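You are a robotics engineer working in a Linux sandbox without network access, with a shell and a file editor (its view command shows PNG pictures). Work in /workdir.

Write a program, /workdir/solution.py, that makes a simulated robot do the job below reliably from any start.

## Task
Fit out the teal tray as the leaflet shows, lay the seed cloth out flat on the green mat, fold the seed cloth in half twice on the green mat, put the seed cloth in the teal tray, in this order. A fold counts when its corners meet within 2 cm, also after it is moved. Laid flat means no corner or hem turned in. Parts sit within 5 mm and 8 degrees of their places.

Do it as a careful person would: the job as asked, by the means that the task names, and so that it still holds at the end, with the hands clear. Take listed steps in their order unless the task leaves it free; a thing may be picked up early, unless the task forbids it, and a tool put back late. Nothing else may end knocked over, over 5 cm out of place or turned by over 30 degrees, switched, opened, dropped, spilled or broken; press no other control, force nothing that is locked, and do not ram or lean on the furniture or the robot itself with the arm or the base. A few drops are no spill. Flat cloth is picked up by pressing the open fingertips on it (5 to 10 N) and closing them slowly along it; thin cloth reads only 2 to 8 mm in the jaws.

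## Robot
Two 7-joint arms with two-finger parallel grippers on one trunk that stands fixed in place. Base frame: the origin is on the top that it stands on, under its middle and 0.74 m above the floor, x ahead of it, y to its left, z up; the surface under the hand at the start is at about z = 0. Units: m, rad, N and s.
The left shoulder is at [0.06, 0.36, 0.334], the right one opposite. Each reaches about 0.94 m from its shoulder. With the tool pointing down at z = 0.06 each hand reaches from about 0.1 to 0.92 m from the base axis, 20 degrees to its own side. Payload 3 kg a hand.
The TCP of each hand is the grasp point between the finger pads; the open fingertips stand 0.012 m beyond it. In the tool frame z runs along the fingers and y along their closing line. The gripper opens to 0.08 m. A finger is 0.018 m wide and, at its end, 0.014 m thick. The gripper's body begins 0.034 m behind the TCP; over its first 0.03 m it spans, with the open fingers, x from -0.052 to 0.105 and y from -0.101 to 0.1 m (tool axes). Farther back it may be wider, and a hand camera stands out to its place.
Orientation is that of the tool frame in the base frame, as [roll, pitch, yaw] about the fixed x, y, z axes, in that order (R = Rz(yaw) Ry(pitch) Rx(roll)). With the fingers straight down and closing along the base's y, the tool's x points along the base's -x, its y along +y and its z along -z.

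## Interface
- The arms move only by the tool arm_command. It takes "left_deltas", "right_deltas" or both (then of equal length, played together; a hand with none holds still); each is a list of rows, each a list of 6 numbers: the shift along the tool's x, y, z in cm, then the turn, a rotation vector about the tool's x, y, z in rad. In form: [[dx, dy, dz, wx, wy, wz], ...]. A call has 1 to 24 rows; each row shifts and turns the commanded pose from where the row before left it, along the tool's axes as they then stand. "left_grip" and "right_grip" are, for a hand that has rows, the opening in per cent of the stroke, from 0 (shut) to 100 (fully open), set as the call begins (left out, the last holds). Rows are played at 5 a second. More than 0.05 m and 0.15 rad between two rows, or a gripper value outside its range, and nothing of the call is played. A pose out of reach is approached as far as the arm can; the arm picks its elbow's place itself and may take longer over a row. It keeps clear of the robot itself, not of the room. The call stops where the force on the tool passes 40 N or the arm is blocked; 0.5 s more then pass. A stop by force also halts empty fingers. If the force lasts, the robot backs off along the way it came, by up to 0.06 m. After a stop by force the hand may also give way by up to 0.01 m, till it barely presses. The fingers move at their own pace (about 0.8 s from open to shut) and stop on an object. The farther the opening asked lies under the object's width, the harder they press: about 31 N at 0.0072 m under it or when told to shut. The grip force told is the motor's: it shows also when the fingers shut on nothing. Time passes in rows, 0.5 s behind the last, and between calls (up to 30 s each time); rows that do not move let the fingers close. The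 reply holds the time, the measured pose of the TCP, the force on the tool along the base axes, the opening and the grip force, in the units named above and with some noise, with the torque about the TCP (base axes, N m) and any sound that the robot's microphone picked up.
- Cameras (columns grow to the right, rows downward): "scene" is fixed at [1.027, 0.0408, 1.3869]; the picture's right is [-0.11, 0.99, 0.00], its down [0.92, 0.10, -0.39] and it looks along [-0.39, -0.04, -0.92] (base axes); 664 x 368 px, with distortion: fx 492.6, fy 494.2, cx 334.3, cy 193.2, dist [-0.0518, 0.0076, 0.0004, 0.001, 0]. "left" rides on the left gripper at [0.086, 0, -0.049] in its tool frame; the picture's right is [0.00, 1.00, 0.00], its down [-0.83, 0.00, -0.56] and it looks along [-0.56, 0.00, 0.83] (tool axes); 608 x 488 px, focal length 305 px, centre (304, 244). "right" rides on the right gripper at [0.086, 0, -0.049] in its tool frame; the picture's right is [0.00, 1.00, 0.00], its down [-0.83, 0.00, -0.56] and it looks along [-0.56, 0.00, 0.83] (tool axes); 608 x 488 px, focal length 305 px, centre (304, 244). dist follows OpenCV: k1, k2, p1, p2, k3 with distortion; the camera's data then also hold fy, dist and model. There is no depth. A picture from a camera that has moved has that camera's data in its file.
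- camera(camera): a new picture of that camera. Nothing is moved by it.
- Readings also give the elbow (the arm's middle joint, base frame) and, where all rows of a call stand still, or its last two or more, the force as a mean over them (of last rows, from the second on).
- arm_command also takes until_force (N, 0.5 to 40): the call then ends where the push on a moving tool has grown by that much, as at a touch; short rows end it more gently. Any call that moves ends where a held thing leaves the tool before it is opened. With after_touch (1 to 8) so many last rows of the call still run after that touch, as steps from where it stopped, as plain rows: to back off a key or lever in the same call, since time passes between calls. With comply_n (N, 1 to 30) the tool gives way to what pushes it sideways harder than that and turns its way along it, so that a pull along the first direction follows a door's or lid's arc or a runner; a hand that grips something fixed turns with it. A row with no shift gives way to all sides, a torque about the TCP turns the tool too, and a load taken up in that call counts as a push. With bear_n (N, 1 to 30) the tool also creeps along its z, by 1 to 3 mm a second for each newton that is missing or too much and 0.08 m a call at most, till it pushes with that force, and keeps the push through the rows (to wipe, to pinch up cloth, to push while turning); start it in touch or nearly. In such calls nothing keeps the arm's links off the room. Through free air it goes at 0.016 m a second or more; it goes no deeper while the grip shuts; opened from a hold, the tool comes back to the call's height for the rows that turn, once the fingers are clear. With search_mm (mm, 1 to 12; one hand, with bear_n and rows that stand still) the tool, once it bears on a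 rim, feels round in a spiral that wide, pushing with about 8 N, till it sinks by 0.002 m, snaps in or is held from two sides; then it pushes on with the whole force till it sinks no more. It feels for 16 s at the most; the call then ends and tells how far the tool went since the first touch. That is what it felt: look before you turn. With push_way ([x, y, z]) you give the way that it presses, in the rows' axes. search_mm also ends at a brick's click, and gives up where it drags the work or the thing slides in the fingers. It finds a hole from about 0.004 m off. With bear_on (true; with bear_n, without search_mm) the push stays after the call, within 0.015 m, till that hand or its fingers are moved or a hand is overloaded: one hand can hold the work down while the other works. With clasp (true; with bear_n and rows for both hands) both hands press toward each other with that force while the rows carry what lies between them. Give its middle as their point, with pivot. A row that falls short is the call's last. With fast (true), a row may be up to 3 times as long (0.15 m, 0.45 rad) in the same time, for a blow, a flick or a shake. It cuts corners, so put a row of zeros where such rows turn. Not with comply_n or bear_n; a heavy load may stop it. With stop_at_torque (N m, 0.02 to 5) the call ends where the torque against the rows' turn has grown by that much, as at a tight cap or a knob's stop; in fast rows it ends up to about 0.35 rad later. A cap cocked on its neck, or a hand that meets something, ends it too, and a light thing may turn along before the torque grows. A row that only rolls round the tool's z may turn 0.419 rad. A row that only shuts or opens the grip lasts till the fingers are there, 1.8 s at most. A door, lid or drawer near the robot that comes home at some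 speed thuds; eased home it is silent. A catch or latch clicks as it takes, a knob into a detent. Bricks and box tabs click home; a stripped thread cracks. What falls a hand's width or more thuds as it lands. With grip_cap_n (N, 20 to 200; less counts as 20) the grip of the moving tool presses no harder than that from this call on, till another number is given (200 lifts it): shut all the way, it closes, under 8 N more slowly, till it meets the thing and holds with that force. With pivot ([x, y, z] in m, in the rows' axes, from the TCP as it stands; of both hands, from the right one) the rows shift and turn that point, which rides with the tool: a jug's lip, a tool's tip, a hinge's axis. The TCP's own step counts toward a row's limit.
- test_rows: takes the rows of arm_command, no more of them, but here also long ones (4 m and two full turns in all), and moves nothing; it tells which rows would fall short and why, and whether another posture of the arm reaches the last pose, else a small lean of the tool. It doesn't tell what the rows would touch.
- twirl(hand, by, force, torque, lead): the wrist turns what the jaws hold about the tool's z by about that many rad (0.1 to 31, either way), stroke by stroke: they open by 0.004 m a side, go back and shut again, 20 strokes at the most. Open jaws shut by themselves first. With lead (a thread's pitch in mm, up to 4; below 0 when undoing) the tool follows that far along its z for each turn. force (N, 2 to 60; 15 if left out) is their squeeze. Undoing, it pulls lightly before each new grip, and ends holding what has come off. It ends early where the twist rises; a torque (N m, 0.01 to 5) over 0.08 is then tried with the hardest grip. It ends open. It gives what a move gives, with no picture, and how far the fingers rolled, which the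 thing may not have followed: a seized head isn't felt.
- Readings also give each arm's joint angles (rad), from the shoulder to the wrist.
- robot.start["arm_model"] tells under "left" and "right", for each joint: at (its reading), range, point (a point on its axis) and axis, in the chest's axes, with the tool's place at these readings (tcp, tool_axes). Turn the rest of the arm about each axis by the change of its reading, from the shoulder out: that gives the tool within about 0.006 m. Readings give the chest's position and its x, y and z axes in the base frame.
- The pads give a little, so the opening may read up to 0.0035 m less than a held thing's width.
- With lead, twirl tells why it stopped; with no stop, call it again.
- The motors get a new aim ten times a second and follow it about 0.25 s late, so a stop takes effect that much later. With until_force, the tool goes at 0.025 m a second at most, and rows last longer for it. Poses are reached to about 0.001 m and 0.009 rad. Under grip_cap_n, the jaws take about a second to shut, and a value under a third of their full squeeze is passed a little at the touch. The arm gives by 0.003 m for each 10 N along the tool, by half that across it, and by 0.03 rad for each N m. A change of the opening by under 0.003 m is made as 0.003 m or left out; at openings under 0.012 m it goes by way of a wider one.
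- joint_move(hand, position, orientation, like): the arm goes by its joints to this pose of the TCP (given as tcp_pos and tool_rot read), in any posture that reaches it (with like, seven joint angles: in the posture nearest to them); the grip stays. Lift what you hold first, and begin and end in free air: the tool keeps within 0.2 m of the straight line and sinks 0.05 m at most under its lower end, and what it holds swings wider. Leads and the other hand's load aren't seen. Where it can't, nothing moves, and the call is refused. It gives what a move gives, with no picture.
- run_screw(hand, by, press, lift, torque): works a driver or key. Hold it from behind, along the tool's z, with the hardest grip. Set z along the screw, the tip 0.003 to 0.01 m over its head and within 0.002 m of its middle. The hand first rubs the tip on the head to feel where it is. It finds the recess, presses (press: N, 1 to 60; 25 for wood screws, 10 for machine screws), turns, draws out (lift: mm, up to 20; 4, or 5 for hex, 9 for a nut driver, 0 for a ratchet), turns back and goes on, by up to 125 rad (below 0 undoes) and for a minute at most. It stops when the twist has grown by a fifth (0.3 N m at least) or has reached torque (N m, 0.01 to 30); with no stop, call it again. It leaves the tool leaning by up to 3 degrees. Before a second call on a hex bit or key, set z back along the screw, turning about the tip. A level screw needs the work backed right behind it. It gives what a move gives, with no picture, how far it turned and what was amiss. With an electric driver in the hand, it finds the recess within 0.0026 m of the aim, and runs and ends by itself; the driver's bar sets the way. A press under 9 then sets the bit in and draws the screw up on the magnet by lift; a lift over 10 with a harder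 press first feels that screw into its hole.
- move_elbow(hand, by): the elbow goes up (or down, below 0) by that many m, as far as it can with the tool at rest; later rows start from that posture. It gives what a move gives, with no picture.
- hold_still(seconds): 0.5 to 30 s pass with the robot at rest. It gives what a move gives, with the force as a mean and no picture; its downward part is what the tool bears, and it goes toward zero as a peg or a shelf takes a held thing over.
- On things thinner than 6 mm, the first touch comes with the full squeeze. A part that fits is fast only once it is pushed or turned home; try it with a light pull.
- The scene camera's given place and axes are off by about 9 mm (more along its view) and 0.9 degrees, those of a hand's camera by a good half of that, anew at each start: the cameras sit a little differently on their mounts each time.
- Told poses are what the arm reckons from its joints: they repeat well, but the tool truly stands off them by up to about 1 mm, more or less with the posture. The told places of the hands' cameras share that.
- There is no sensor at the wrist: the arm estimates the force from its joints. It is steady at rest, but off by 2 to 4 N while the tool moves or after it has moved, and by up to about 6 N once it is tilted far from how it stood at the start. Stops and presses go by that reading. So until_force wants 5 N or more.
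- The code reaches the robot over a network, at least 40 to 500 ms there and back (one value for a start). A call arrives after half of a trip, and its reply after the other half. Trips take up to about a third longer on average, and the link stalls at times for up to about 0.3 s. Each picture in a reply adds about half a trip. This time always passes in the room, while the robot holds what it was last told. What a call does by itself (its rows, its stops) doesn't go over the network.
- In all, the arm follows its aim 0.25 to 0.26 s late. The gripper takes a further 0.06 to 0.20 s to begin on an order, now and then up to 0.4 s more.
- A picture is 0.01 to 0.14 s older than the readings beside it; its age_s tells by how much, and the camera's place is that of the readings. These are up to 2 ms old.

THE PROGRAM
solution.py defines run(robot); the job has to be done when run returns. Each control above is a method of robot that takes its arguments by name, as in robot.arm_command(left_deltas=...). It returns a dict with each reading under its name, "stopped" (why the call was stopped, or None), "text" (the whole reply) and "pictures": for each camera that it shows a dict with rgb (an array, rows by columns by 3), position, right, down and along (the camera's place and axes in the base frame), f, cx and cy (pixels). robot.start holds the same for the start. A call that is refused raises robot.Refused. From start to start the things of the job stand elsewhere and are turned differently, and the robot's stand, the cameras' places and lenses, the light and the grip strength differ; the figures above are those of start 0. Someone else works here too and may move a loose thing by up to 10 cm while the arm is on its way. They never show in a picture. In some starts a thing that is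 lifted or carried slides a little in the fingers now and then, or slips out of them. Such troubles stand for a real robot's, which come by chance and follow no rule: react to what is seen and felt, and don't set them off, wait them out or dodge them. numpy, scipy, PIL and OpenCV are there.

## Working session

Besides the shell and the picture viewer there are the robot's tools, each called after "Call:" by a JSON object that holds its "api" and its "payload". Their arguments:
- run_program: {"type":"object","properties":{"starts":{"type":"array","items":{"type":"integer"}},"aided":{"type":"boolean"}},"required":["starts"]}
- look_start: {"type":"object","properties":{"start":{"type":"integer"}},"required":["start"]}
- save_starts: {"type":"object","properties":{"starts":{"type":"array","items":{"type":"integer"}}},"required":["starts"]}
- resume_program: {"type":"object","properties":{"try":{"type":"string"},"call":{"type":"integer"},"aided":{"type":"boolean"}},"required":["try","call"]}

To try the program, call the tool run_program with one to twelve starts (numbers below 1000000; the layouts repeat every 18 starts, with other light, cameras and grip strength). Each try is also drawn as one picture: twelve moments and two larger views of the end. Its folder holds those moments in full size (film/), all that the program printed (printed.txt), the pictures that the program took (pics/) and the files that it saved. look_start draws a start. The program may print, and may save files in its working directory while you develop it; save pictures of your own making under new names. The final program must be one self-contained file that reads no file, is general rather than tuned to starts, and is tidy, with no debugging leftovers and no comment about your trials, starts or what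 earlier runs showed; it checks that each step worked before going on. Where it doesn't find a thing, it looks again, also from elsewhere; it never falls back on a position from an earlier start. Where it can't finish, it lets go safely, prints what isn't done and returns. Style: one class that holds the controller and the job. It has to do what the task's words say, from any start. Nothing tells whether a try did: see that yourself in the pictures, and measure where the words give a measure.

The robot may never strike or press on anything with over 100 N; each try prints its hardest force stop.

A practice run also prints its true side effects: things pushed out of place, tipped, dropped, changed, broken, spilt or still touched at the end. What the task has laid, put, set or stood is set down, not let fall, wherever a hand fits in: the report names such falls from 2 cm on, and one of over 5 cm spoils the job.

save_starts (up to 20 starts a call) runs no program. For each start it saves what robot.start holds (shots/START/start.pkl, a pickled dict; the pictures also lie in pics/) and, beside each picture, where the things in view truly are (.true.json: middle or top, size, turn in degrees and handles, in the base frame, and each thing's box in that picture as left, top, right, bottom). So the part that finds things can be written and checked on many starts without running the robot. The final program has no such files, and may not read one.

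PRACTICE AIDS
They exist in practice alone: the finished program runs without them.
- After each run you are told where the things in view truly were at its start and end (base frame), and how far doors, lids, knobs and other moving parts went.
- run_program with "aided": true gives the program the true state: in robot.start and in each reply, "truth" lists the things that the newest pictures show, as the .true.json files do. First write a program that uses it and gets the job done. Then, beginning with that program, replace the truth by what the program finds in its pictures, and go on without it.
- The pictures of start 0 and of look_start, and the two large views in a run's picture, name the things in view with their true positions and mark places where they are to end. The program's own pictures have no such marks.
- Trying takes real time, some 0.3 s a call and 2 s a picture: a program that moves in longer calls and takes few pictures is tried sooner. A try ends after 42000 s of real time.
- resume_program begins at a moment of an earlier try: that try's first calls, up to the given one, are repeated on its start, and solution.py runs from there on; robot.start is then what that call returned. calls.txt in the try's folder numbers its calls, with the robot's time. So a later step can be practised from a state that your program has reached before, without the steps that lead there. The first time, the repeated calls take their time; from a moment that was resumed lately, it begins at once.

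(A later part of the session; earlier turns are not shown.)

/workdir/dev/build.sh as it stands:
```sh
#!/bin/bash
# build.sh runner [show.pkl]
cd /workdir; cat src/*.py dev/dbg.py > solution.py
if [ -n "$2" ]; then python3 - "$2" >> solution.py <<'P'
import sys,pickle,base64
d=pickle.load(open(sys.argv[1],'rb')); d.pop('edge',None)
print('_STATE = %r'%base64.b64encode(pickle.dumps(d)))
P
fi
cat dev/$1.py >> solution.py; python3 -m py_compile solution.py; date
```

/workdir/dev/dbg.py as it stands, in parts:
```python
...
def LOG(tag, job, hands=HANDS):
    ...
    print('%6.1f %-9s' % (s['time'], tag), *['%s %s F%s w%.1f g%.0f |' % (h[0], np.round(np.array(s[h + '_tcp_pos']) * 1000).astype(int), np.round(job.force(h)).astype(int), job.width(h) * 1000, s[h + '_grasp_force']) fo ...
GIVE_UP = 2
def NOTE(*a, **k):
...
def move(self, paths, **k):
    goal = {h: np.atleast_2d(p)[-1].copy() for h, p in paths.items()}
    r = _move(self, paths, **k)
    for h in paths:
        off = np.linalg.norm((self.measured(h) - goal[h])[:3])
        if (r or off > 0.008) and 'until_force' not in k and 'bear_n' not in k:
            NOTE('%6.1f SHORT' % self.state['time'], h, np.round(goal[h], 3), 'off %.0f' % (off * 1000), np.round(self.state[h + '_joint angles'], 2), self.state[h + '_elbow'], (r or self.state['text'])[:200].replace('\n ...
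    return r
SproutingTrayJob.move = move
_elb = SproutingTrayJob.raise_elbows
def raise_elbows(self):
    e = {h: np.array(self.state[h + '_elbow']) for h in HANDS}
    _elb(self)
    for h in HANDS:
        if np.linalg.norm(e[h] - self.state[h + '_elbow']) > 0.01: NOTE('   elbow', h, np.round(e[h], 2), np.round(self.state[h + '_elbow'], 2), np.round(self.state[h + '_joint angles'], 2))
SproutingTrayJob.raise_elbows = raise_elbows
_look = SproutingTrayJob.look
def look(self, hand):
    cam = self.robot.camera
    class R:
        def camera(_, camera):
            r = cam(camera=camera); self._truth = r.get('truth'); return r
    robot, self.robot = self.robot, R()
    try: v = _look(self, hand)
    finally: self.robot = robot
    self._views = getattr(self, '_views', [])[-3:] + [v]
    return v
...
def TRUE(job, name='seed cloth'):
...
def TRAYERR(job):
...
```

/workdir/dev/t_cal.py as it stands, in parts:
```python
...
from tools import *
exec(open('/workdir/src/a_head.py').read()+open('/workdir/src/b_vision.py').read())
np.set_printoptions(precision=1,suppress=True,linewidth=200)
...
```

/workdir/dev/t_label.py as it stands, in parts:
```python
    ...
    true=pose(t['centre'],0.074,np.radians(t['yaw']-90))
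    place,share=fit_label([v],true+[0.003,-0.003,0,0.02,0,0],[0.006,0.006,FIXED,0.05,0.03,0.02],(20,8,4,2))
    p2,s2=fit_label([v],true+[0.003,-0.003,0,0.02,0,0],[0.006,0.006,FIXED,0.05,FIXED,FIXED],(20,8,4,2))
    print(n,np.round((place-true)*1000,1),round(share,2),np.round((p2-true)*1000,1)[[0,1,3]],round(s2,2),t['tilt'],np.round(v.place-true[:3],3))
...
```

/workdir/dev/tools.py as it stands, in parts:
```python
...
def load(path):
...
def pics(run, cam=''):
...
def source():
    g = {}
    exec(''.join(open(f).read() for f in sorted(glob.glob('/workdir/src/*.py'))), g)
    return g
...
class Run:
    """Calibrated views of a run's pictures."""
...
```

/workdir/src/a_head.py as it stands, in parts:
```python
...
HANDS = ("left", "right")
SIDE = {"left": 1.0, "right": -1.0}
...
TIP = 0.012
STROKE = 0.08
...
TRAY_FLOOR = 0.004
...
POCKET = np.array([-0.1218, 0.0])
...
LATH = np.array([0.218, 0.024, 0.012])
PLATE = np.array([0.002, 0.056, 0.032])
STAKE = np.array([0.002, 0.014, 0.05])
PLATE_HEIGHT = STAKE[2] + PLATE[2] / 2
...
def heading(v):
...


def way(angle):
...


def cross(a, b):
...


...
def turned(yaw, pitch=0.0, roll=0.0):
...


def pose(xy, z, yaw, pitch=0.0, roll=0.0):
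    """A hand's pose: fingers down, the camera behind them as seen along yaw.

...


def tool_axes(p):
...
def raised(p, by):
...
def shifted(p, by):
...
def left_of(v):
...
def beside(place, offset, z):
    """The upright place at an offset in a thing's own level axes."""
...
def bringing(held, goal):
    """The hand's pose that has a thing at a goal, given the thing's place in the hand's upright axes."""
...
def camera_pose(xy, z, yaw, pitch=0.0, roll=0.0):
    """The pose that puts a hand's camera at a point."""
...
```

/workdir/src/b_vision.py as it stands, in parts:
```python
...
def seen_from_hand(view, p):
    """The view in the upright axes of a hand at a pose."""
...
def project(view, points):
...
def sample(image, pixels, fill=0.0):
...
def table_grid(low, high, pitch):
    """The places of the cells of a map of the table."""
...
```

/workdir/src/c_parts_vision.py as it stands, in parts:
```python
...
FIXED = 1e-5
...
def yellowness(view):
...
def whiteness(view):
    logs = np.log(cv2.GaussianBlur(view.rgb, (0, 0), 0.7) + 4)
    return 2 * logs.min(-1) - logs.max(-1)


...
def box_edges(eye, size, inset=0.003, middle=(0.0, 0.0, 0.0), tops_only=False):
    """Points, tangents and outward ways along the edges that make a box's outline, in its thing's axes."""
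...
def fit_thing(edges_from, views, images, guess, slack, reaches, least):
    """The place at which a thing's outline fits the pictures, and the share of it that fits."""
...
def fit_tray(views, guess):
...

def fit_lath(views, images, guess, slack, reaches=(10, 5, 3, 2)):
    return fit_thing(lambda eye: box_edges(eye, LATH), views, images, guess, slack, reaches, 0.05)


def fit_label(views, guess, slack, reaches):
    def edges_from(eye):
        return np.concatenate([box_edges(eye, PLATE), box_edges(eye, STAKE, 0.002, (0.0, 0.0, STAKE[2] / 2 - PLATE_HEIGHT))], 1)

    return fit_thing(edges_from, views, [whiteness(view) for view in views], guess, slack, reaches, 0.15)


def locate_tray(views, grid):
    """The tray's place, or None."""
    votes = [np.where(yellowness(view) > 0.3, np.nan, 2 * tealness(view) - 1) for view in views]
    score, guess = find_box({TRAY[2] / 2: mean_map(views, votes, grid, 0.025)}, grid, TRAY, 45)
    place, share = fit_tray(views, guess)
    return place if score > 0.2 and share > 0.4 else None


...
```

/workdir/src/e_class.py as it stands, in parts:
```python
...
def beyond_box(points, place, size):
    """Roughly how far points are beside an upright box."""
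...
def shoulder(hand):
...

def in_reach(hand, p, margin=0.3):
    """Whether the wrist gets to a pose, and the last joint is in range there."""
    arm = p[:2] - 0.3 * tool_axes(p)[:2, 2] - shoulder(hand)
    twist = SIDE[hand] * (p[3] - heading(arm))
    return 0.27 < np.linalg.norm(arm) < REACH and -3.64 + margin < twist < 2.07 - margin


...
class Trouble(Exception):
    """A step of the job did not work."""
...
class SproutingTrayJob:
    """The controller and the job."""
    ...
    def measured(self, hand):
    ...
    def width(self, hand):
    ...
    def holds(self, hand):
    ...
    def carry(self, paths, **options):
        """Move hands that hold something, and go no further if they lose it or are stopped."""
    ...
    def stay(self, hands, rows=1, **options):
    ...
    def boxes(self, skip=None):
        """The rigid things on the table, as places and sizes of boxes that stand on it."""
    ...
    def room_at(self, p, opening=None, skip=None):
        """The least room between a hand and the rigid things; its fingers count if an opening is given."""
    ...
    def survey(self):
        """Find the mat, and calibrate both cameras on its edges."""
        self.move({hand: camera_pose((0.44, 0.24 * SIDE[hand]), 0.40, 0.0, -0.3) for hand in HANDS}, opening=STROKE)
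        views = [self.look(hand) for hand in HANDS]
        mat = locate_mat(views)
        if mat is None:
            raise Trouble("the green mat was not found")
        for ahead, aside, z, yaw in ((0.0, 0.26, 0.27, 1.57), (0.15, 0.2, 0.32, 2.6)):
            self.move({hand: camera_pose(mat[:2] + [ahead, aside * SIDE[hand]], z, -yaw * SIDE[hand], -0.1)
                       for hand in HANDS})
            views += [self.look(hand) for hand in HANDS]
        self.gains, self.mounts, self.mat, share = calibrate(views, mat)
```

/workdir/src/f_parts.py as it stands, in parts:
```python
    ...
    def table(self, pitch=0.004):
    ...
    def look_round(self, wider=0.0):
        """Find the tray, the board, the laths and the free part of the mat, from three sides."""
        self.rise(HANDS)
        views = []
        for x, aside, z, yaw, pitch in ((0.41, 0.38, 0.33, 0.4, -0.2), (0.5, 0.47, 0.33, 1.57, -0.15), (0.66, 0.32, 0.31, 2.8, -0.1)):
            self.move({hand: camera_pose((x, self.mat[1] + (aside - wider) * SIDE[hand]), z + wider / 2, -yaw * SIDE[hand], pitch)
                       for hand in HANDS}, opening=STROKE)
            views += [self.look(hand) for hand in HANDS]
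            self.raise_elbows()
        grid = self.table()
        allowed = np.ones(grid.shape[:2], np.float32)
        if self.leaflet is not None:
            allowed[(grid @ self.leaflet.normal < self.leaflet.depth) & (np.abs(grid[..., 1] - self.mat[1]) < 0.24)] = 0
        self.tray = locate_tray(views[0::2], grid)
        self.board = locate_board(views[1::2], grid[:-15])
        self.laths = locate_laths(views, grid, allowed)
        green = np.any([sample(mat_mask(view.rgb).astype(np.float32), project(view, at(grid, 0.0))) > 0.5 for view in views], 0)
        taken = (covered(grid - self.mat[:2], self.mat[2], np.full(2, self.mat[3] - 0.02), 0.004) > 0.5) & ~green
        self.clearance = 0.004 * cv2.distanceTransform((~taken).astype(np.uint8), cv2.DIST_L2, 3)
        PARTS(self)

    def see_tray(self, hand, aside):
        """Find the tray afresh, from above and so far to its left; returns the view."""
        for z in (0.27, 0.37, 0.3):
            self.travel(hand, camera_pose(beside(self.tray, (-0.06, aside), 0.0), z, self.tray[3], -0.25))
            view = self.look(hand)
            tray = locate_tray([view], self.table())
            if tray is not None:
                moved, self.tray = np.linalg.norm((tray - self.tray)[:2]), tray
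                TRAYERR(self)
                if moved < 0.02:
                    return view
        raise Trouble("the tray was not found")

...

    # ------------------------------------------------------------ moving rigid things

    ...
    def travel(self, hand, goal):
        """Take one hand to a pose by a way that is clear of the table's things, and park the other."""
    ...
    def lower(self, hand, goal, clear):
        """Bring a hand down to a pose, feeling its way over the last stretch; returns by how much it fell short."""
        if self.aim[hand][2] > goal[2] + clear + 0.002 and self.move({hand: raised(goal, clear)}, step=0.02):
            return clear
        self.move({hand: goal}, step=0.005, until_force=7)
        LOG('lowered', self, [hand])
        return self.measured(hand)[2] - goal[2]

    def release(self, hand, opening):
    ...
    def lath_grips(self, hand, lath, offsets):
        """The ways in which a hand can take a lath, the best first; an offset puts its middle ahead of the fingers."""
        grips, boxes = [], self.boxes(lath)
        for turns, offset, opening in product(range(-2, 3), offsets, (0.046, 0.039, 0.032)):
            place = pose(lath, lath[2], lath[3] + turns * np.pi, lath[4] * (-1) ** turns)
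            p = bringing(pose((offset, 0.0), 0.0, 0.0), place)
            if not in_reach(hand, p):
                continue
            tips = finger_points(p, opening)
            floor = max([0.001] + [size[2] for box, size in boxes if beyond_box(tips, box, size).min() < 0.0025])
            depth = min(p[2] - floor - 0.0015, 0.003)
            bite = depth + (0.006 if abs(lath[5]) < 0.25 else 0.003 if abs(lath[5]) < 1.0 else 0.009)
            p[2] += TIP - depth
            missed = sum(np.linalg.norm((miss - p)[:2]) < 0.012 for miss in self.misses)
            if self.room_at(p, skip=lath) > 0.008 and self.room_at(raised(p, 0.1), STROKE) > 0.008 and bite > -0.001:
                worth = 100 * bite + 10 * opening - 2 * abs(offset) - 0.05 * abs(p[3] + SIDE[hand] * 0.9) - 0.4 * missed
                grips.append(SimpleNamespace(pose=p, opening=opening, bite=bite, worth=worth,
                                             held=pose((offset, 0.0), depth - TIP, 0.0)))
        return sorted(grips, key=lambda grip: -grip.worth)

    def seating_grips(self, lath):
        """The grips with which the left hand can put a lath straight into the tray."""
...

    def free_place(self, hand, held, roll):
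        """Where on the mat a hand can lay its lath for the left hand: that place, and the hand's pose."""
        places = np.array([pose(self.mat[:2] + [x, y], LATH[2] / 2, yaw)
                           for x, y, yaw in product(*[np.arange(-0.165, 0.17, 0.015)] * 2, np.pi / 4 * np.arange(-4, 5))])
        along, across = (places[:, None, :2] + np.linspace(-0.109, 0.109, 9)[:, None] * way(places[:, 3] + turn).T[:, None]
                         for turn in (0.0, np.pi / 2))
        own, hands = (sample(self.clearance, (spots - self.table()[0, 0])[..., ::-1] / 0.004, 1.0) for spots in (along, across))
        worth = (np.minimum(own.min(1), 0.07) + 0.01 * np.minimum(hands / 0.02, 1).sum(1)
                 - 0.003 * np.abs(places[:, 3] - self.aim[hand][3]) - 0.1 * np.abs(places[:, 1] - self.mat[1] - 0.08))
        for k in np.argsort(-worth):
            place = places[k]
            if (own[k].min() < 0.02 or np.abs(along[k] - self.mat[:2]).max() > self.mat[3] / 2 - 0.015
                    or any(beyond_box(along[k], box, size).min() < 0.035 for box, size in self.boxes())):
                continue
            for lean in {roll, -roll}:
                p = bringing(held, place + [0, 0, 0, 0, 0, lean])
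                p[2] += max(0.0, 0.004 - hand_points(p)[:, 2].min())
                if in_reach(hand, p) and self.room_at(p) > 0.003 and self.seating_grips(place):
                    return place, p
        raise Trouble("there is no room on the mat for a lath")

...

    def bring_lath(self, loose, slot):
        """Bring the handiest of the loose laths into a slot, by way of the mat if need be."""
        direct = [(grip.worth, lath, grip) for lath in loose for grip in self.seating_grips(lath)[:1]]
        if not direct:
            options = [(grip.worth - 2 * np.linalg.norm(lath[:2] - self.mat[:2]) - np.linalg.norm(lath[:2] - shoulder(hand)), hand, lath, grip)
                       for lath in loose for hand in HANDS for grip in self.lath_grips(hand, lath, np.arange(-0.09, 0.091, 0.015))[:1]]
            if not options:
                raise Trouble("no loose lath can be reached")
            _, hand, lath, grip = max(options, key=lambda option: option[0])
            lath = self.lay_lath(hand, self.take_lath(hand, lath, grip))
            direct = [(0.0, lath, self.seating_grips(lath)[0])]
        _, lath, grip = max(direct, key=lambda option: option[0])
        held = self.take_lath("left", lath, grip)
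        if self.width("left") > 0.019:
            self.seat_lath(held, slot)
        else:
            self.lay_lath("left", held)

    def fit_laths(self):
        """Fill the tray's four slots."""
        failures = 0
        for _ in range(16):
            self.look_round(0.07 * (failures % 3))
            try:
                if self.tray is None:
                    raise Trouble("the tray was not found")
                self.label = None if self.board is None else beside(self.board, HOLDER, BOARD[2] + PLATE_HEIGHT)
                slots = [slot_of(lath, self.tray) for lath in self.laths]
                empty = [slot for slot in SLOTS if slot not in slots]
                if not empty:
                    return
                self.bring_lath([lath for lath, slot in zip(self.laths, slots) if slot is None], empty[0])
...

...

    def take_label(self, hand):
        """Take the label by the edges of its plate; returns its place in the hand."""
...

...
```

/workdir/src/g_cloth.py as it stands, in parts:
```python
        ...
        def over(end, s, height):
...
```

View /workdir/v/a.png

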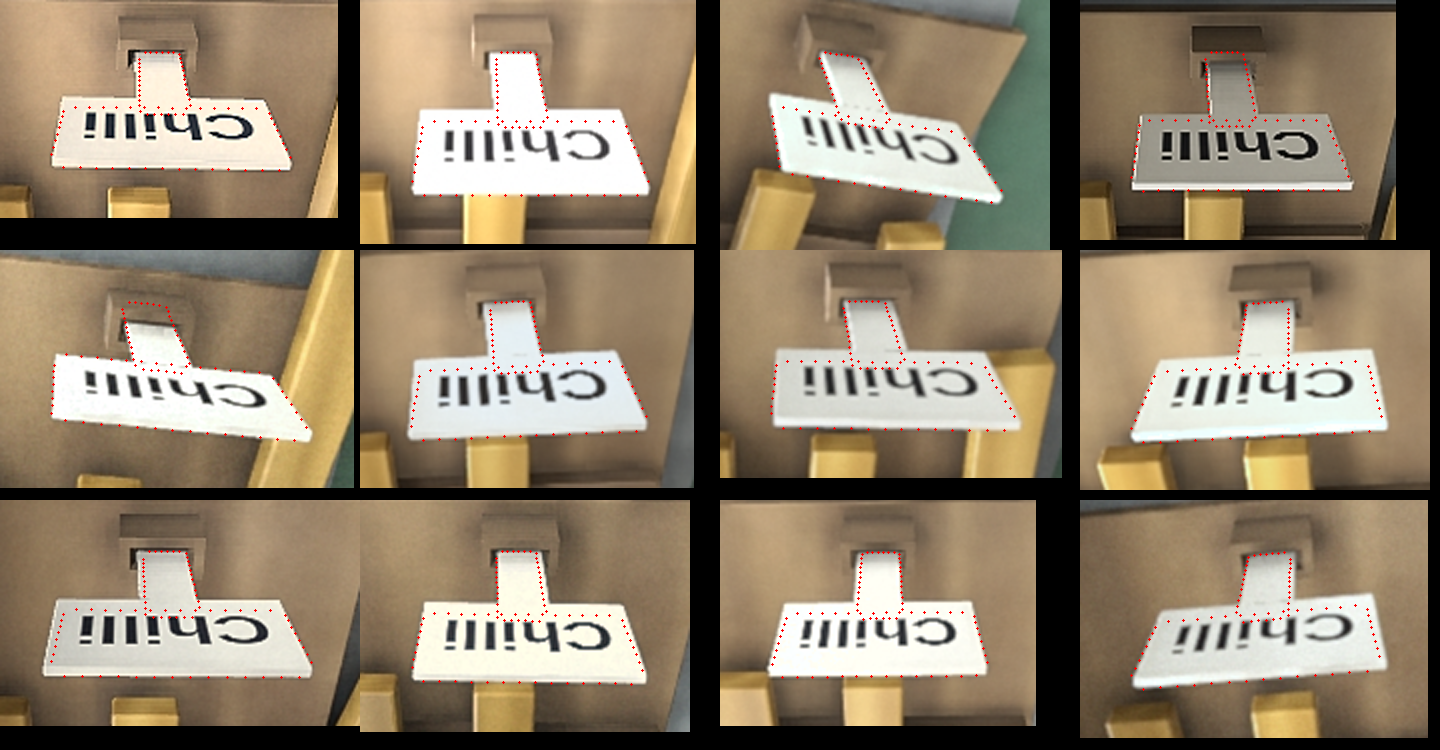

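```bash
cd /workdir; cat > dev/ed.py <<'E'
def sub(f, a, b):
    s = open(f).read(); assert s.count(a) == 1, (f, a, s.count(a)); open(f, 'w').write(s.replace(a, b))
def between(f, a, b, new):
    s = open(f).read(); assert s.count(a) == 1, (f, a, s.count(a)); i = s.index(a); j = len(s) if b is None else s.index(b, i + 1)
    open(f, 'w').write(s[:i] + new + s[j:])
A, B, C, D, E, F, G = ['/workdir/src/' + n + '.py' for n in ('a_head', 'b_vision', 'c_parts_vision', 'd_cloth_vision', 'e_class', 'f_parts', 'g_cloth')]
DBG = '/workdir/dev/dbg.py'
E
python3 - <<'P'
import sys; sys.path.insert(0,'dev')
from ed import *
between(E, '    def raise_elbows(self):', '    def look(self, hand):', '''    def unwind(self):
        """Bring raised arms that have wound themselves round at the shoulder back to their plain posture."""
        for hand, p in self.aim.items():
            if abs(self.state[hand + "_joint angles"][2]) > 0.55 and p[2] > 0.16:
                out = SIDE[hand] * heading(arm_of(hand, p))
                try:
                    self.state = self.robot.joint_move(
                        hand=hand, position=p[:3].tolist(), like=[-out, 0.0, 0.0, 2.2, 0.0, 1.0, SIDE[hand] * p[3] - out],
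                        orientation=Rotation.from_matrix(tool_axes(p)).as_euler("xyz").tolist())
                except self.robot.Refused:
                    continue

''')
sub(E, '''def in_reach(hand, p, margin=0.3):
    """Whether the wrist gets to a pose, and the last joint is in range there."""
    arm = p[:2] - 0.3 * tool_axes(p)[:2, 2] - shoulder(hand)
''', '''def arm_of(hand, p):
    """From the shoulder to the wrist, as seen from above."""
    return p[:2] - 0.3 * tool_axes(p)[:2, 2] - shoulder(hand)


def in_reach(hand, p, margin=0.3):
    """Whether the wrist gets to a pose, and the last joint is in range there."""
    arm = arm_of(hand, p)
''')
sub(F, '''            views += [self.look(hand) for hand in HANDS]
            self.raise_elbows()
''', '''            views += [self.look(hand) for hand in HANDS]
            self.unwind()
''')
sub(F, '''            self.raise_elbows()
            self.move({hand: [raised(self.aim[hand], max(ends[1][2] - self.aim[hand][2], 0.0)), ends[1], goal]}, step=0.025, rest=1)
''', '''            self.move({hand: raised(self.aim[hand], max(0.2 - self.aim[hand][2], 0.0))})
            self.unwind()
            self.move({hand: [ends[1], goal]}, step=0.025, rest=1)
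''')
between(F, '    def see_tray(self, hand, aside):', '    # ------------------------------------------------------------ moving rigid', '''    def see_tray(self, hand):
        """Find the tray afresh from above; returns the view."""
        for z in (0.27, 0.37, 0.3):
            self.travel(hand, camera_pose(beside(self.tray, (-0.06, 0.0), 0.0), z, self.tray[3], -0.25))
            view = self.look(hand)
            tray = locate_tray([view], self.table())
            if tray is not None:
                moved, self.tray = np.linalg.norm((tray - self.tray)[:2]), tray
                TRAYERR(self)
                if moved < 0.02:
                    return view
        raise Trouble("the tray was not found")

    def tray_stayed(self, hand):
        """Whether the tray is still where it was seen."""
        tray, share = fit_tray([self.look(hand)], self.tray)
        NOTE('   stayed', np.round((tray - self.tray)[[0, 1, 3]] * 1000, 1), round(share, 2))
        ahead, aside = (tray - self.tray)[:2] @ turned(self.tray[3])[:2, :2]
        return share > 0.3 and abs(ahead) < 0.01 and abs(aside) < 0.004

''')
sub(F, "self.move({hand: goal}, step=0.005, until_force=7)", "self.move({hand: goal}, step=0.004, until_force=7)")
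sub(F, '''        for turns, offset, opening in product(range(-2, 3), offsets, (0.046, 0.039, 0.032)):
            place = pose(lath, lath[2], lath[3] + turns * np.pi, lath[4] * (-1) ** turns)
            p = bringing(pose((offset, 0.0), 0.0, 0.0), place)''', '''        jaws = ((0.046, 0.0), (0.039, 0.0), (0.032, 0.0), (0.036, 0.005), (0.036, -0.005))
        for turns, offset, (opening, aside) in product(range(-2, 3), offsets, jaws):
            place = pose(lath, lath[2], lath[3] + turns * np.pi, lath[4] * (-1) ** turns)
            p = bringing(pose((offset, aside), 0.0, 0.0), place)''')
sub(F, "worth = 100 * bite + 10 * opening - 2 * abs(offset)", "worth = 100 * bite + 10 * opening - 20 * abs(aside) - 2 * abs(offset)")
between(F, '    def free_place(self, hand, held, roll):', '    def bring_lath(self', '''    def free_place(self, hand, held):
        """Where on the mat a hand can lay its lath for the left hand."""
        places = np.array([pose(self.mat[:2] + [x, y], LATH[2] / 2, yaw)
                           for x, y, yaw in product(*[np.arange(-0.165, 0.17, 0.015)] * 2, np.pi / 4 * np.arange(-4, 5))])
        along, across = (places[:, None, :2] + np.linspace(-0.109, 0.109, 9)[:, None] * way(places[:, 3] + turn).T[:, None]
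                         for turn in (0.0, np.pi / 2))
        own, hands = (sample(self.clearance, (spots - self.table()[0, 0])[..., ::-1] / 0.004, 1.0) for spots in (along, across))
        worth = (np.minimum(own.min(1), 0.07) + 0.01 * np.minimum(hands / 0.02, 1).sum(1)
                 - 0.003 * np.abs(places[:, 3] - self.aim[hand][3]) - 0.1 * np.abs(places[:, 1] - self.mat[1] - 0.08))
        for k in np.argsort(-worth):
            if (own[k].min() < 0.02 or np.abs(along[k] - self.mat[:2]).max() > self.mat[3] / 2 - 0.03
                    or any(beyond_box(along[k], box, size).min() < 0.05 for box, size in self.boxes())):
                continue
            p = bringing(held, places[k])
            if in_reach(hand, p) and self.room_at(p) > 0.003 and self.seating_grips(places[k]):
                return places[k]
        raise Trouble("there is no room on the mat for a lath")

    def lay_lath(self, hand, held):
        """Lay a held lath flat on the mat; returns its place. One that is held on edge is then tipped over."""
        place = self.free_place(hand, held)
        goal = bringing(held, place)
        NOTE('   stage', np.round(place, 3), np.round(goal, 3))
        if self.width(hand) > 0.017:
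            self.travel(hand, raised(goal, 0.1))
            self.lower(hand, raised(goal, -0.002), 0.018)
        else:
            side = left_of(way(goal[3])) * np.sign(cross(way(goal[3]), self.mat[:2] - goal[:2]) or 1.0)
            goal = shifted(goal, -0.018 * side)
            self.travel(hand, raised(goal, 0.1))
            self.lower(hand, raised(goal, 0.004), 0.018)
            self.stay([hand], 1, opening=0.05)
            start = pose(goal, TIP + 0.018, goal[3])
            self.move({hand: [start, shifted(start, 0.036 * side)]}, step=0.006, rest=1)
        self.release(hand, 0.05)
        return place

    def lath_in_hand(self, hand, held):
        """How a lath lies in a hand, seen against the mat, or None if its end is out of sight."""
        self.carry({hand: shifted(self.aim[hand], -0.2 * left_of(way(self.tray[3])))}, rest=1)
        view = seen_from_hand(self.look(hand), self.measured(hand))
        image = yellowness(view)
        points = np.linspace([-0.095, 0, 0], [-0.03, 0, 0], 131) + [0, 0, held[2]]
        yellow = sample(image, project(view, points)[None])[0] > 0.3
        if yellow[:12].any() or not yellow.any():
            return None
        guess = held + [points[yellow.argmax(), 0] + LATH[0] / 2 - held[0], 0, 0, 0, 0, 0]
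        now, share = fit_lath([view], [image], guess, [0.01, 0.002, 0.002, 0.01, 0.05, FIXED], (24, 10, 5, 3), LATH - [0.0005, 0.001, 0.001])
        NOTE('   in hand', np.round(now * 1000, 1), round(share, 2), round(held[2] * 1000, 1))
        return now if share > 0.4 else None

    def seat_lath(self, held, slot):
        """Lower the left hand's lath into a slot."""
        hand = "left"
        for _ in range(3):
            self.see_tray(hand)
            now = self.lath_in_hand(hand, held)
            if now is None:
                break
            goal = bringing(now, beside(self.tray, (0.0, slot), TRAY_FLOOR + LATH[2] / 2))
            self.carry({hand: [raised(goal, 0.12), raised(goal, 0.07)]}, step=0.03, rest=1)
            if self.tray_stayed(hand):
                short = self.lower(hand, raised(goal, -0.003), 0.04) - 0.003
                NOTE('   short %.1f' % (short * 1000))
                if short < 0.005 and self.holds(hand):
                    self.release(hand, 0.031)
                    return
            self.carry({hand: raised(self.aim[hand], 0.05)}, step=0.02)
        self.lay_lath(hand, held)

''')
sub(C, '''def fit_lath(views, images, guess, slack, reaches=(10, 5, 3, 2)):
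    return fit_thing(lambda eye: box_edges(eye, LATH), views''', '''def fit_lath(views, images, guess, slack, reaches=(10, 5, 3, 2), size=LATH):
    return fit_thing(lambda eye: box_edges(eye, size), views''')
between(C, 'def fit_label(views', 'def locate_tray', '''def fit_label(views, guess, slack, sunk):
    """Fit the label, of whose stake so much is out of sight."""
    def edges_from(eye):
        edges = np.concatenate([box_edges(eye, PLATE), box_edges(eye, STAKE, 0.002, (0.0, 0.0, STAKE[2] / 2 - PLATE_HEIGHT))], 1)
        _, aside, up = edges[0].T
        joint = (np.abs(up + PLATE[2] / 2) < 0.001) & (np.abs(aside) < STAKE[1] / 2 + 0.001)
        return edges[:, ~joint & (up > sunk - PLATE_HEIGHT - 0.001)]

    return fit_thing(edges_from, views, [whiteness(view) for view in views], guess, slack, (20, 8, 4, 2), 0.15)


''')
sub(C, "    return 2 * logs.min(-1) - logs.max(-1)", "    return cv2.morphologyEx(2 * logs.min(-1) - logs.max(-1), cv2.MORPH_CLOSE, np.ones((9, 9)))")
between(F, '    def take_label(self, hand):', None, '''    def see_label(self, hand, label, lean, height):
        """Look from above at a label that should stand at a place; returns where it stands, or None."""
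        self.travel(hand, raised(pose(label, label[2], label[3], lean), height))
        place, share = fit_label([self.look(hand)], label, [0.006, 0.006, FIXED, 0.05, FIXED, FIXED], 0.034)
        NOTE('   label', np.round(place * 1000, 1), round(share, 2), [(t['centre'], t['yaw'], t['tilt']) for t in TRUE(self, 'white seed label')])
        return place if share > 0.5 else None

    def take_label(self, hand, lean):
        """Take the label by the edges of its plate; returns its place in the hand."""
        self.move({hand: self.aim[hand]}, opening=STROKE)
        for height in (0.09, 0.05):
            place = self.see_label(hand, self.label, lean, height)
            if place is None:
                raise Trouble("the label was not found")
            self.label = place
        held = pose((0.0, 0.0), -0.004, 0.0, lean)
        if self.lower(hand, bringing(held, place), 0.03) < 0.005:
            self.stay([hand], 1, opening=0.0)
            LOG('shut', self, [hand])
            if abs(self.width(hand) - PLATE[1]) < 0.006:
                self.label = None
                self.carry({hand: raised(self.aim[hand], 0.035)}, step=0.008)
                return held
        self.release(hand, STROKE)
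        raise Trouble("the label could not be taken")

    def seat_label(self, hand, held):
        """Lower a held label into the tray's pocket."""
        for ahead in (0.0, 0.002, -0.002, 0.0, 0.004, -0.004):
            view = seen_from_hand(self.see_tray(hand), self.measured(hand))
            now, share = fit_label([view], held, [0.001, 0.0005, 0.003, 0.05, 0.1, 0.02], 0.0)
            NOTE('   in hand', np.round(now * 1000, 1), round(share, 2))
            held = now if share > 0.4 else held
            goal = bringing(held, beside(self.tray, POCKET + [ahead, 0.0], TRAY_FLOOR + PLATE_HEIGHT))
            self.carry({hand: [raised(goal, 0.09), raised(goal, 0.045)]}, step=0.025, rest=1)
            if self.tray_stayed(hand):
                short = self.lower(hand, raised(goal, -0.004), 0.045) - 0.004
                NOTE('   short %.1f' % (short * 1000))
                if short < 0.008 and self.holds(hand):
                    self.release(hand, 0.07)
                    self.label = beside(self.tray, POCKET, TRAY_FLOOR + PLATE_HEIGHT)
                    return
            self.carry({hand: raised(self.aim[hand], 0.04)}, step=0.01)
        raise Trouble("the label would not go into the pocket")

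    def fit_label(self):
        pocket = beside(self.tray, POCKET, 0.0)
        options = [(max(abs(np.linalg.norm(arm_of(hand, pose(p, 0.0, p[3], lean))) - 0.54) for p in (pocket, self.label))
                    + 0.1 * abs(lean), hand, lean) for hand in HANDS for lean in (-0.2, -0.1, 0.0, 0.1, 0.2)]
        _, hand, lean = min(options)
        NOTE('   label by', hand, lean)
        self.seat_label(hand, self.take_label(hand, lean))
        self.see_label(hand, self.label, lean, 0.08)

''')
between(DBG, '_elb = Sprout', 'SproutingTrayJob.raise_elbows = raise_elbows', '''_unw = SproutingTrayJob.unwind
def unwind(self):
    e = {h: np.array(self.state[h + '_joint angles']) for h in HANDS}
    _unw(self)
    for h in HANDS:
        if abs(e[h][2]) > 0.55: NOTE('   unwind', h, np.round(e[h], 2), np.round(self.state[h + '_joint angles'], 2), np.round(1000 * (self.measured(h) - self.aim[h])))
''')
sub(DBG, 'SproutingTrayJob.raise_elbows = raise_elbows', 'SproutingTrayJob.unwind = unwind')
sub(DBG, "(r or self.state['text'])[:200].replace('\\n', ' ')", "(r or '')[:150]")
sub(F, '''        for _ in range(16):
            self.look_round''', '''        for _ in range(ROUNDS):
            self.look_round''')
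sub(DBG, "GIVE_UP = 2", "GIVE_UP = 2; ROUNDS = 7")
P
sed -i 's/\[0.006,0.006,FIXED,0.05,0.03,0.02\],(20,8,4,2)/[0.006,0.006,FIXED,0.05,0.03,0.02],0.034/; s/FIXED,FIXED\],(20,8,4,2)/FIXED,FIXED],0.034/' dev/t_label.py; python3 dev/t_label.py
cat > dev/t_hand.py <<'E'
import sys,time; sys.path.insert(0,'/workdir/dev')
from tools import *
g=source(); globals().update({k:v for k,v in g.items() if not k.startswith('__')})
for run in ('032_start0','032_start3','032_start5','031_start4','031_start0'):
    R=Run(run,g); n=0
    for f in pics(run,'left')[6:40]:
        d=load(f)
        if abs(d['position'][2]-(0.27 if '032' in run else 0.26))>0.003 or abs(d['along'][2]+0.94)>0.02: continue
        v=R.view(f,0.023); n+=1
        if n>5: break
        if '031' in run:
            print(run,np.round(locate_tray([v],table_grid((0.16,-0.6),(0.78,0.6),0.004))*1000,1)); continue
        h=seen_from_hand(v,v.tcp); im=yellowness(h)
        out=[]
        for size,zs in ((LATH,0.01),(LATH-[0.0005,0.001,0.001],0.01),(LATH-[0.0005,0.001,0.001],0.002),(LATH-[0.001,0.0013,0.001],0.002)):
            p,s=fit_lath([h],[im],pose((0.04,0),-0.009,0),[0.01,0.002,zs,0.01,0.05,FIXED],(24,10,5,3),size)
            out.append((np.round(p[[0,2,4]]*1000,1).tolist(),round(s,2)))
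        print(run,out)
E
python3 dev/t_hand.py
```

```text
0 [ -0.8   0.5  -0.   -4.6 -18.7  -1.7] 0.98 [-0.9  0.5 -9.4] 1.0 2 [-0.082 -0.012  0.132]
1 [ -1.5   0.2  -0.    5.4 -16.5  -3. ] 0.98 [-1.6  0.2  3.9] 0.94 2 [-0.104 -0.016  0.119]
3 [ 1.8 -0.1  0.  14.5  0.1  9.4] 0.85 [ 1.8 -0.1 10.8] 0.85 2 [-0.1   -0.047  0.128]
4 [ -0.3  -0.2   0.    5.6 -13.    5. ] 1.0 [-0.4 -0.2  2.9] 1.0 2 [-0.105 -0.014  0.133]
5 [-1.2  0.4  0.   0.1 -6.1  6.3] 0.9 [-1.2  0.4 -2.1] 0.9 2 [-0.064 -0.023  0.131]
6 [-1.8  0.4  0.  -5.2 -4.5  6.6] 0.92 [-1.9  0.5 -9.8] 0.96 2 [-0.096 -0.018  0.125]
7 [-2.  -1.   0.  10.8  0.2 15.1] 0.9 [-2.  -0.9  2.1] 0.96 2 [-0.087 -0.024  0.125]
8 [-0.3  0.2  0.  -6.4  3.5 -2.8] 0.98 [-0.3  0.2 -4.6] 0.98 2 [-0.084  0.008  0.121]
9 [-0.1 -0.3  0.   5.2 -6.5  4.2] 0.79 [-0.2 -0.2  3.7] 0.81 2 [-0.073 -0.012  0.122]
10 [-0.9  0.4  0.   3.6 -6.3  2.7] 1.0 [-0.9  0.4  1.9] 1.0 2 [-0.097 -0.01   0.127]
12 [-0.8 -0.1  0.   4.2 -6.3  1. ] 1.0 [-0.8 -0.1  3.2] 1.0 2 [-0.103 -0.     0.136]
17 [-1.   0.   0.   0.8  5.  -9.1] 0.9 [-0.9  0.   6.1] 0.88 2 [-0.08   0.01   0.125]
032_start0 [([41.7, -14.4, 24.8], np.float64(1.0)), ([40.8, -10.8, 16.1], np.float64(0.79)), ([40.8, -9.8, 5.3], np.float64(0.79)), ([40.3, -9.5, 9.2], np.float64(0.82))]
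032_start0 [([41.1, -15.6, 151.9], np.float64(0.96)), ([39.8, -14.7, 163.9], np.float64(1.0)), ([39.9, -14.1, 157.4], np.float64(0.96)), ([39.5, -13.1, 153.3], np.float64(0.96))]
032_start0 [([40.8, -18.1, 176.2], np.float64(0.96)), ([39.9, -14.7, 160.8], np.float64(0.96)), ([40.1, -13.7, 150.1], np.float64(0.96)), ([39.4, -14.3, 162.8], np.float64(0.96))]
032_start0 [([43.8, -14.2, -4.8], np.float64(0.96)), ([42.8, -10.5, -12.0], np.float64(0.79)), ([42.8, -9.6, -20.1], np.float64(0.79)), ([42.3, -9.3, -16.5], np.float64(0.79))]
032_start0 [([41.8, -11.8, -2.8], np.float64(0.79)), ([40.9, -8.5, -7.0], np.float64(0.79)), ([40.9, -8.8, -3.8], np.float64(0.79)), ([40.4, -8.6, 0.3], np.float64(0.79))]
032_start3 [([41.9, -10.9, -8.2], np.float64(0.83)), ([40.8, -8.3, -6.3], np.float64(0.79)), ([40.8, -8.7, -1.2], np.float64(0.79)), ([40.3, -8.6, 3.6], np.float64(0.79))]
032_start3 [([41.6, -14.6, 51.4], np.float64(0.89)), ([40.7, -8.7, 24.4], np.float64(0.79)), ([40.7, -8.9, 26.4], np.float64(0.75)), ([40.2, -8.7, 30.7], np.float64(0.75))]
032_start3 [([41.6, -12.4, 37.1], np.float64(0.82)), ([40.7, -8.7, 32.2], np.float64(0.75)), ([40.7, -8.9, 34.7], np.float64(0.75)), ([40.1, -8.9, 32.3], np.float64(0.82))]
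032_start3 [([41.9, -12.0, -13.2], np.float64(0.8)), ([40.9, -9.5, -9.3], np.float64(0.79)), ([40.9, -9.2, -12.0], np.float64(0.79)), ([40.4, -9.0, -6.9], np.float64(0.79))]
032_start3 [([41.5, -14.3, 57.1], np.float64(1.0)), ([40.5, -9.8, 28.9], np.float64(0.79)), ([40.6, -9.1, 21.8], np.float64(0.79)), ([40.0, -9.1, 30.7], np.float64(0.86))]
032_start5 [([42.1, -11.7, -8.2], np.float64(0.81)), ([41.1, -8.5, -8.0], np.float64(0.81)), ([41.1, -8.7, -5.3], np.float64(0.81)), ([40.7, -8.3, -1.3], np.float64(0.81))]
032_start5 [([41.9, -12.7, 1.0], np.float64(0.84)), ([40.9, -9.3, -1.2], np.float64(0.81)), ([40.9, -9.1, -2.5], np.float64(0.81)), ([40.5, -8.7, 1.4], np.float64(0.81))]
032_start5 [([40.6, -12.3, 1.4], np.float64(0.81)), ([39.8, -9.2, 2.0], np.float64(0.81)), ([39.8, -9.1, 1.3], np.float64(0.81)), ([39.3, -8.8, 5.6], np.float64(0.81))]
032_start5 [([41.9, -13.2, 1.2], np.float64(0.81)), ([41.0, -10.1, 1.7], np.float64(0.81)), ([41.0, -9.7, -3.0], np.float64(0.81)), ([40.5, -9.3, 0.8], np.float64(0.81))]
032_start5 [([41.1, -18.0, 109.8], np.float64(1.0)), ([40.2, -13.8, 93.5], np.float64(0.97)), ([40.5, -10.8, 57.2], np.float64(0.9)), ([39.9, -12.4, 86.2], np.float64(0.97))]
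031_start4 [527.3 373.4  15.5  67.5  -0.    0. ]
031_start4 [527.  373.2  15.5  67.3  -0.    0. ]
031_start4 [527.4 373.4  15.5  67.3  -0.    0. ]
031_start4 [527.4 373.5  15.5  67.7  -0.   -0. ]
031_start4 [527.2 373.3  15.5  68.3   0.   -0. ]
031_start0 [519.9 324.6  15.5  63.    0.    0. ]
031_start0 [518.8 325.6  15.5  58.5   0.   -0. ]
031_start0 [519.  325.7  15.5  59.3   0.    0. ]
031_start0 [519.1 325.7  15.5  57.8  -0.   -0. ]
031_start0 [518.8 325.6  15.5  57.7  -0.   -0. ]
```

```bash
cd /workdir; sed -i 's/LATH - \[0.0005, 0.001, 0.001\]/LATH - [0.001, 0.0013, 0.001]/' src/f_parts.py; dev/build.sh r_parts
```

```text
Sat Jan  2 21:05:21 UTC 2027
```

Call:
{"api": "run_program", "payload": {"starts": [0,3,4,5,7,10], "aided": true}}

```text
start 0: the program ran to its end; ended at 432 s after 268 calls; force stops 0; side effects: none; picture: runs/033_start0/film.png
truly, at the start (base frame, m): teal tray middle [0.513, 0.325, 0.016], turned 94.0 degrees; bamboo lath middle [0.463, -0.451, 0.012], turned 130.0 degrees; bamboo lath middle [0.539, -0.345, 0.022], turned 89.0 degrees; bamboo lath middle [0.54, -0.291, 0.022], turned 89.0 degrees; bamboo lath middle [0.484, -0.207, 0.01], turned -92.0 degrees; seed cloth middle [0.461, -0.041, 0.025], its own corners [[0.562, -0.03, 0.008], [0.491, -0.025, 0.001], [0.372, -0.034, 0.001], [0.482, -0.079, 0.03]], 14% lying open; green mat top [0.51, 0.005, 0.0], turned 90.0 degrees; teal tray top [0.519, 0.325, 0.016], turned 94.0 degrees; parts board middle [0.51, -0.318, 0.014], turned 89.0 degrees; leaflet middle [0.202, 0.034, 0.133], turned 77.0 degrees
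truly, at the end (base frame, m): teal tray middle [0.512, 0.326, 0.016], turned 94.0 degrees; bamboo lath middle [0.52, 0.301, 0.01], turned -86.0 degrees; bamboo lath middle [0.516, 0.352, 0.01], turned 94.0 degrees; bamboo lath middle [0.513, 0.404, 0.01], turned 94.0 degrees; bamboo lath middle [0.522, 0.247, 0.01], turned 94.0 degrees; white seed label middle [0.397, 0.319, 0.053], turned 94.0 degrees; seed cloth middle [0.461, -0.041, 0.025], its own corners [[0.563, -0.03, 0.008], [0.491, -0.025, 0.001], [0.372, -0.034, 0.001], [0.482, -0.079, 0.03]], 14% lying open; green mat top [0.51, 0.005, 0.0], turned 90.0 degrees; teal tray top [0.519, 0.326, 0.016], turned 94.0 degrees; parts board middle [0.51, -0.318, 0.014], turned 89.0 degrees

start 3: the program ran to its end; ended at 399 s after 244 calls; force stops 0; side effects: sprout label is still touched; picture: runs/033_start3/film.png
truly, at the start (base frame, m): teal tray middle [0.552, 0.326, 0.016], turned 78.0 degrees; bamboo lath middle [0.406, -0.376, 0.018], turned 65.0 degrees; bamboo lath middle [0.549, -0.34, 0.022], turned 79.0 degrees; bamboo lath middle [0.559, -0.287, 0.022], turned 79.0 degrees; bamboo lath middle [0.586, -0.208, 0.015], turned -88.0 degrees; white seed label middle [0.393, -0.252, 0.049], turned 79.0 degrees; seed cloth middle [0.453, -0.013, 0.026], its own corners [[0.55, 0.013, 0.021], [0.487, 0.009, 0.001], [0.355, -0.012, 0.001], [0.481, -0.047, 0.016]], 15% lying open; green mat top [0.51, 0.005, 0.0], turned 90.0 degrees; teal tray top [0.559, 0.324, 0.016], turned 78.0 degrees; parts board middle [0.524, -0.308, 0.014], turned 79.0 degrees
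truly, at the end (base frame, m): teal tray middle [0.552, 0.325, 0.016], turned 78.0 degrees; bamboo lath middle [0.553, 0.298, 0.01], turned 78.0 degrees; bamboo lath middle [0.543, 0.247, 0.01], turned 78.0 degrees; bamboo lath middle [0.565, 0.349, 0.01], turned 78.0 degrees; bamboo lath middle [0.575, 0.399, 0.01], turned -102.0 degrees; white seed label middle [0.611, 0.303, 0.212], turned -76.0 degrees; seed cloth middle [0.453, -0.013, 0.026], its own corners [[0.55, 0.013, 0.021], [0.487, 0.009, 0.001], [0.355, -0.012, 0.001], [0.481, -0.047, 0.016]], 15% lying open; green mat top [0.51, 0.005, 0.0], turned 90.0 degrees; teal tray top [0.559, 0.323, 0.016], turned 78.0 degrees; parts board middle [0.524, -0.308, 0.014], turned 79.0 degrees
the tray was not found

start 4: the program ran to its end; ended at 575 s after 286 calls; force stops 0; side effects: none; picture: runs/033_start4/film.png
truly, at the start (base frame, m): teal tray middle [0.522, 0.372, 0.016], turned 94.0 degrees; bamboo lath middle [0.356, -0.233, 0.006], turned 4.0 degrees; bamboo lath middle [0.56, -0.287, 0.022], turned 90.0 degrees; bamboo lath middle [0.56, -0.233, 0.022], turned 90.0 degrees; bamboo lath middle [0.577, -0.146, 0.012], turned 175.0 degrees; white seed label middle [0.391, -0.23, 0.049], turned 90.0 degrees; seed cloth middle [0.447, 0.104, 0.026], its own corners [[0.55, 0.122, 0.013], [0.466, 0.117, 0.001], [0.357, 0.12, 0.001], [0.464, 0.063, 0.04]], 15% lying open; green mat top [0.51, 0.055, 0.0], turned 90.0 degrees; teal tray top [0.528, 0.372, 0.016], turned 94.0 degrees; parts board middle [0.53, -0.26, 0.014], turned 90.0 degrees
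truly, at the end (base frame, m): teal tray middle [0.52, 0.371, 0.016], turned 94.0 degrees; bamboo lath middle [0.531, 0.294, 0.01], turned 94.0 degrees; bamboo lath middle [0.529, 0.346, 0.01], turned -86.0 degrees; bamboo lath middle [0.522, 0.449, 0.01], turned 94.0 degrees; bamboo lath middle [0.525, 0.398, 0.01], turned -86.0 degrees; white seed label middle [0.405, 0.364, 0.053], turned 94.0 degrees; seed cloth middle [0.447, 0.104, 0.026], its own corners [[0.55, 0.122, 0.013], [0.466, 0.117, 0.001], [0.357, 0.12, 0.001], [0.464, 0.063, 0.04]], 15% lying open; green mat top [0.51, 0.055, 0.0], turned 90.0 degrees; teal tray top [0.527, 0.372, 0.016], turned 94.0 degrees; parts board middle [0.53, -0.26, 0.014], turned 90.0 degrees

start 5: the program ran to its end; ended at 483 s after 304 calls; force stops 0; side effects: sprout label is still touched; picture: runs/033_start5/film.png
truly, at the start (base frame, m): teal tray middle [0.509, 0.225, 0.016], turned 83.0 degrees; bamboo lath middle [0.424, -0.535, 0.011], turned 61.0 degrees; bamboo lath middle [0.519, -0.441, 0.022], turned 84.0 degrees; bamboo lath middle [0.525, -0.387, 0.022], turned 84.0 degrees; bamboo lath middle [0.422, -0.312, 0.019], turned -98.0 degrees; white seed label middle [0.357, -0.366, 0.049], turned 84.0 degrees; seed cloth middle [0.474, -0.092, 0.021], its own corners [[0.575, -0.084, 0.012], [0.502, -0.07, 0.001], [0.387, -0.08, 0.001], [0.489, -0.13, 0.001]], 17% lying open; green mat top [0.51, -0.095, 0.0], turned 90.0 degrees; teal tray top [0.515, 0.224, 0.016], turned 83.0 degrees; parts board middle [0.492, -0.411, 0.014], turned 84.0 degrees
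truly, at the end (base frame, m): teal tray middle [0.507, 0.224, 0.016], turned 83.0 degrees; bamboo lath middle [0.504, 0.147, 0.01], turned -97.0 degrees; bamboo lath middle [0.511, 0.198, 0.01], turned -96.0 degrees; bamboo lath middle [0.517, 0.25, 0.01], turned -97.0 degrees; bamboo lath middle [0.521, 0.302, 0.01], turned 84.0 degrees; white seed label middle [0.506, -0.594, 0.351], turned 107.0 degrees; seed cloth middle [0.474, -0.092, 0.021], its own corners [[0.575, -0.084, 0.012], [0.502, -0.07, 0.001], [0.387, -0.08, 0.001], [0.489, -0.13, 0.001]], 17% lying open; green mat top [0.51, -0.095, 0.0], turned 90.0 degrees; teal tray top [0.514, 0.224, 0.016], turned 83.0 degrees; parts board middle [0.492, -0.411, 0.014], turned 84.0 degrees
the label would not go into the pocket

start 7: the program ran to its end; ended at 420 s after 252 calls; force stops 0; side effects: none; picture: runs/033_start7/film.png
truly, at the start (base frame, m): teal tray middle [0.508, 0.233, 0.016], turned 88.0 degrees; bamboo lath middle [0.456, -0.515, 0.018], turned 108.0 degrees; bamboo lath middle [0.548, -0.435, 0.022], turned 89.0 degrees; bamboo lath middle [0.549, -0.381, 0.022], turned 89.0 degrees; bamboo lath middle [0.512, -0.314, 0.022], turned 94.0 degrees; white seed label middle [0.381, -0.374, 0.049], turned 89.0 degrees; seed cloth middle [0.515, -0.073, 0.024], its own corners [[0.618, -0.055, 0.026], [0.548, -0.05, 0.001], [0.447, -0.044, 0.001], [0.551, -0.106, 0.001]], 15% lying open; green mat top [0.51, -0.095, 0.0], turned 90.0 degrees; teal tray top [0.515, 0.232, 0.016], turned 88.0 degrees; parts board middle [0.519, -0.408, 0.014], turned 89.0 degrees; leaflet middle [0.195, -0.077, 0.133], turned 90.0 degrees
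truly, at the end (base frame, m): teal tray middle [0.507, 0.233, 0.016], turned 88.0 degrees; bamboo lath middle [0.511, 0.155, 0.01], turned 88.0 degrees; bamboo lath middle [0.512, 0.207, 0.01], turned 87.0 degrees; bamboo lath middle [0.513, 0.259, 0.01], turned 88.0 degrees; bamboo lath middle [0.515, 0.31, 0.01], turned 87.0 degrees; white seed label middle [0.391, 0.238, 0.053], turned 87.0 degrees; seed cloth middle [0.515, -0.073, 0.024], its own corners [[0.618, -0.055, 0.026], [0.548, -0.05, 0.001], [0.447, -0.044, 0.001], [0.551, -0.106, 0.001]], 15% lying open; green mat top [0.51, -0.095, 0.0], turned 90.0 degrees; teal tray top [0.514, 0.232, 0.016], turned 88.0 degrees; parts board middle [0.519, -0.408, 0.014], turned 89.0 degrees

start 10: the program ran to its end; ended at 416 s after 228 calls; force stops 0; side effects: none; picture: runs/033_start10/film.png
truly, at the start (base frame, m): teal tray middle [0.533, 0.38, 0.016], turned 90.0 degrees; bamboo lath middle [0.497, -0.38, 0.006], turned -90.0 degrees; bamboo lath middle [0.56, -0.287, 0.022], turned 90.0 degrees; bamboo lath middle [0.56, -0.233, 0.022], turned 90.0 degrees; bamboo lath middle [0.326, -0.303, 0.006], turned -13.0 degrees; white seed label middle [0.391, -0.23, 0.049], turned 90.0 degrees; seed cloth middle [0.478, 0.079, 0.027], its own corners [[0.579, 0.058, 0.011], [0.503, 0.089, 0.001], [0.398, 0.093, 0.001], [0.481, 0.034, 0.029]], 14% lying open; teal tray top [0.54, 0.38, 0.016], turned 90.0 degrees; parts board middle [0.53, -0.26, 0.014], turned 90.0 degrees
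truly, at the end (base frame, m): teal tray middle [0.534, 0.38, 0.016], turned 90.0 degrees; bamboo lath middle [0.537, 0.302, 0.01], turned -90.0 degrees; bamboo lath middle [0.54, 0.406, 0.01], turned 89.0 degrees; bamboo lath middle [0.54, 0.457, 0.01], turned 90.0 degrees; bamboo lath middle [0.539, 0.355, 0.01], turned 90.0 degrees; white seed label middle [0.432, 0.381, 0.032], turned 90.0 degrees; seed cloth middle [0.478, 0.079, 0.027], its own corners [[0.579, 0.058, 0.011], [0.503, 0.089, 0.001], [0.398, 0.093, 0.001], [0.481, 0.034, 0.029]], 14% lying open; green mat top [0.51, 0.055, 0.0], turned 90.0 degrees; teal tray top [0.54, 0.38, 0.016], turned 90.0 degrees; parts board middle [0.53, -0.26, 0.014], turned 90.0 degrees
```

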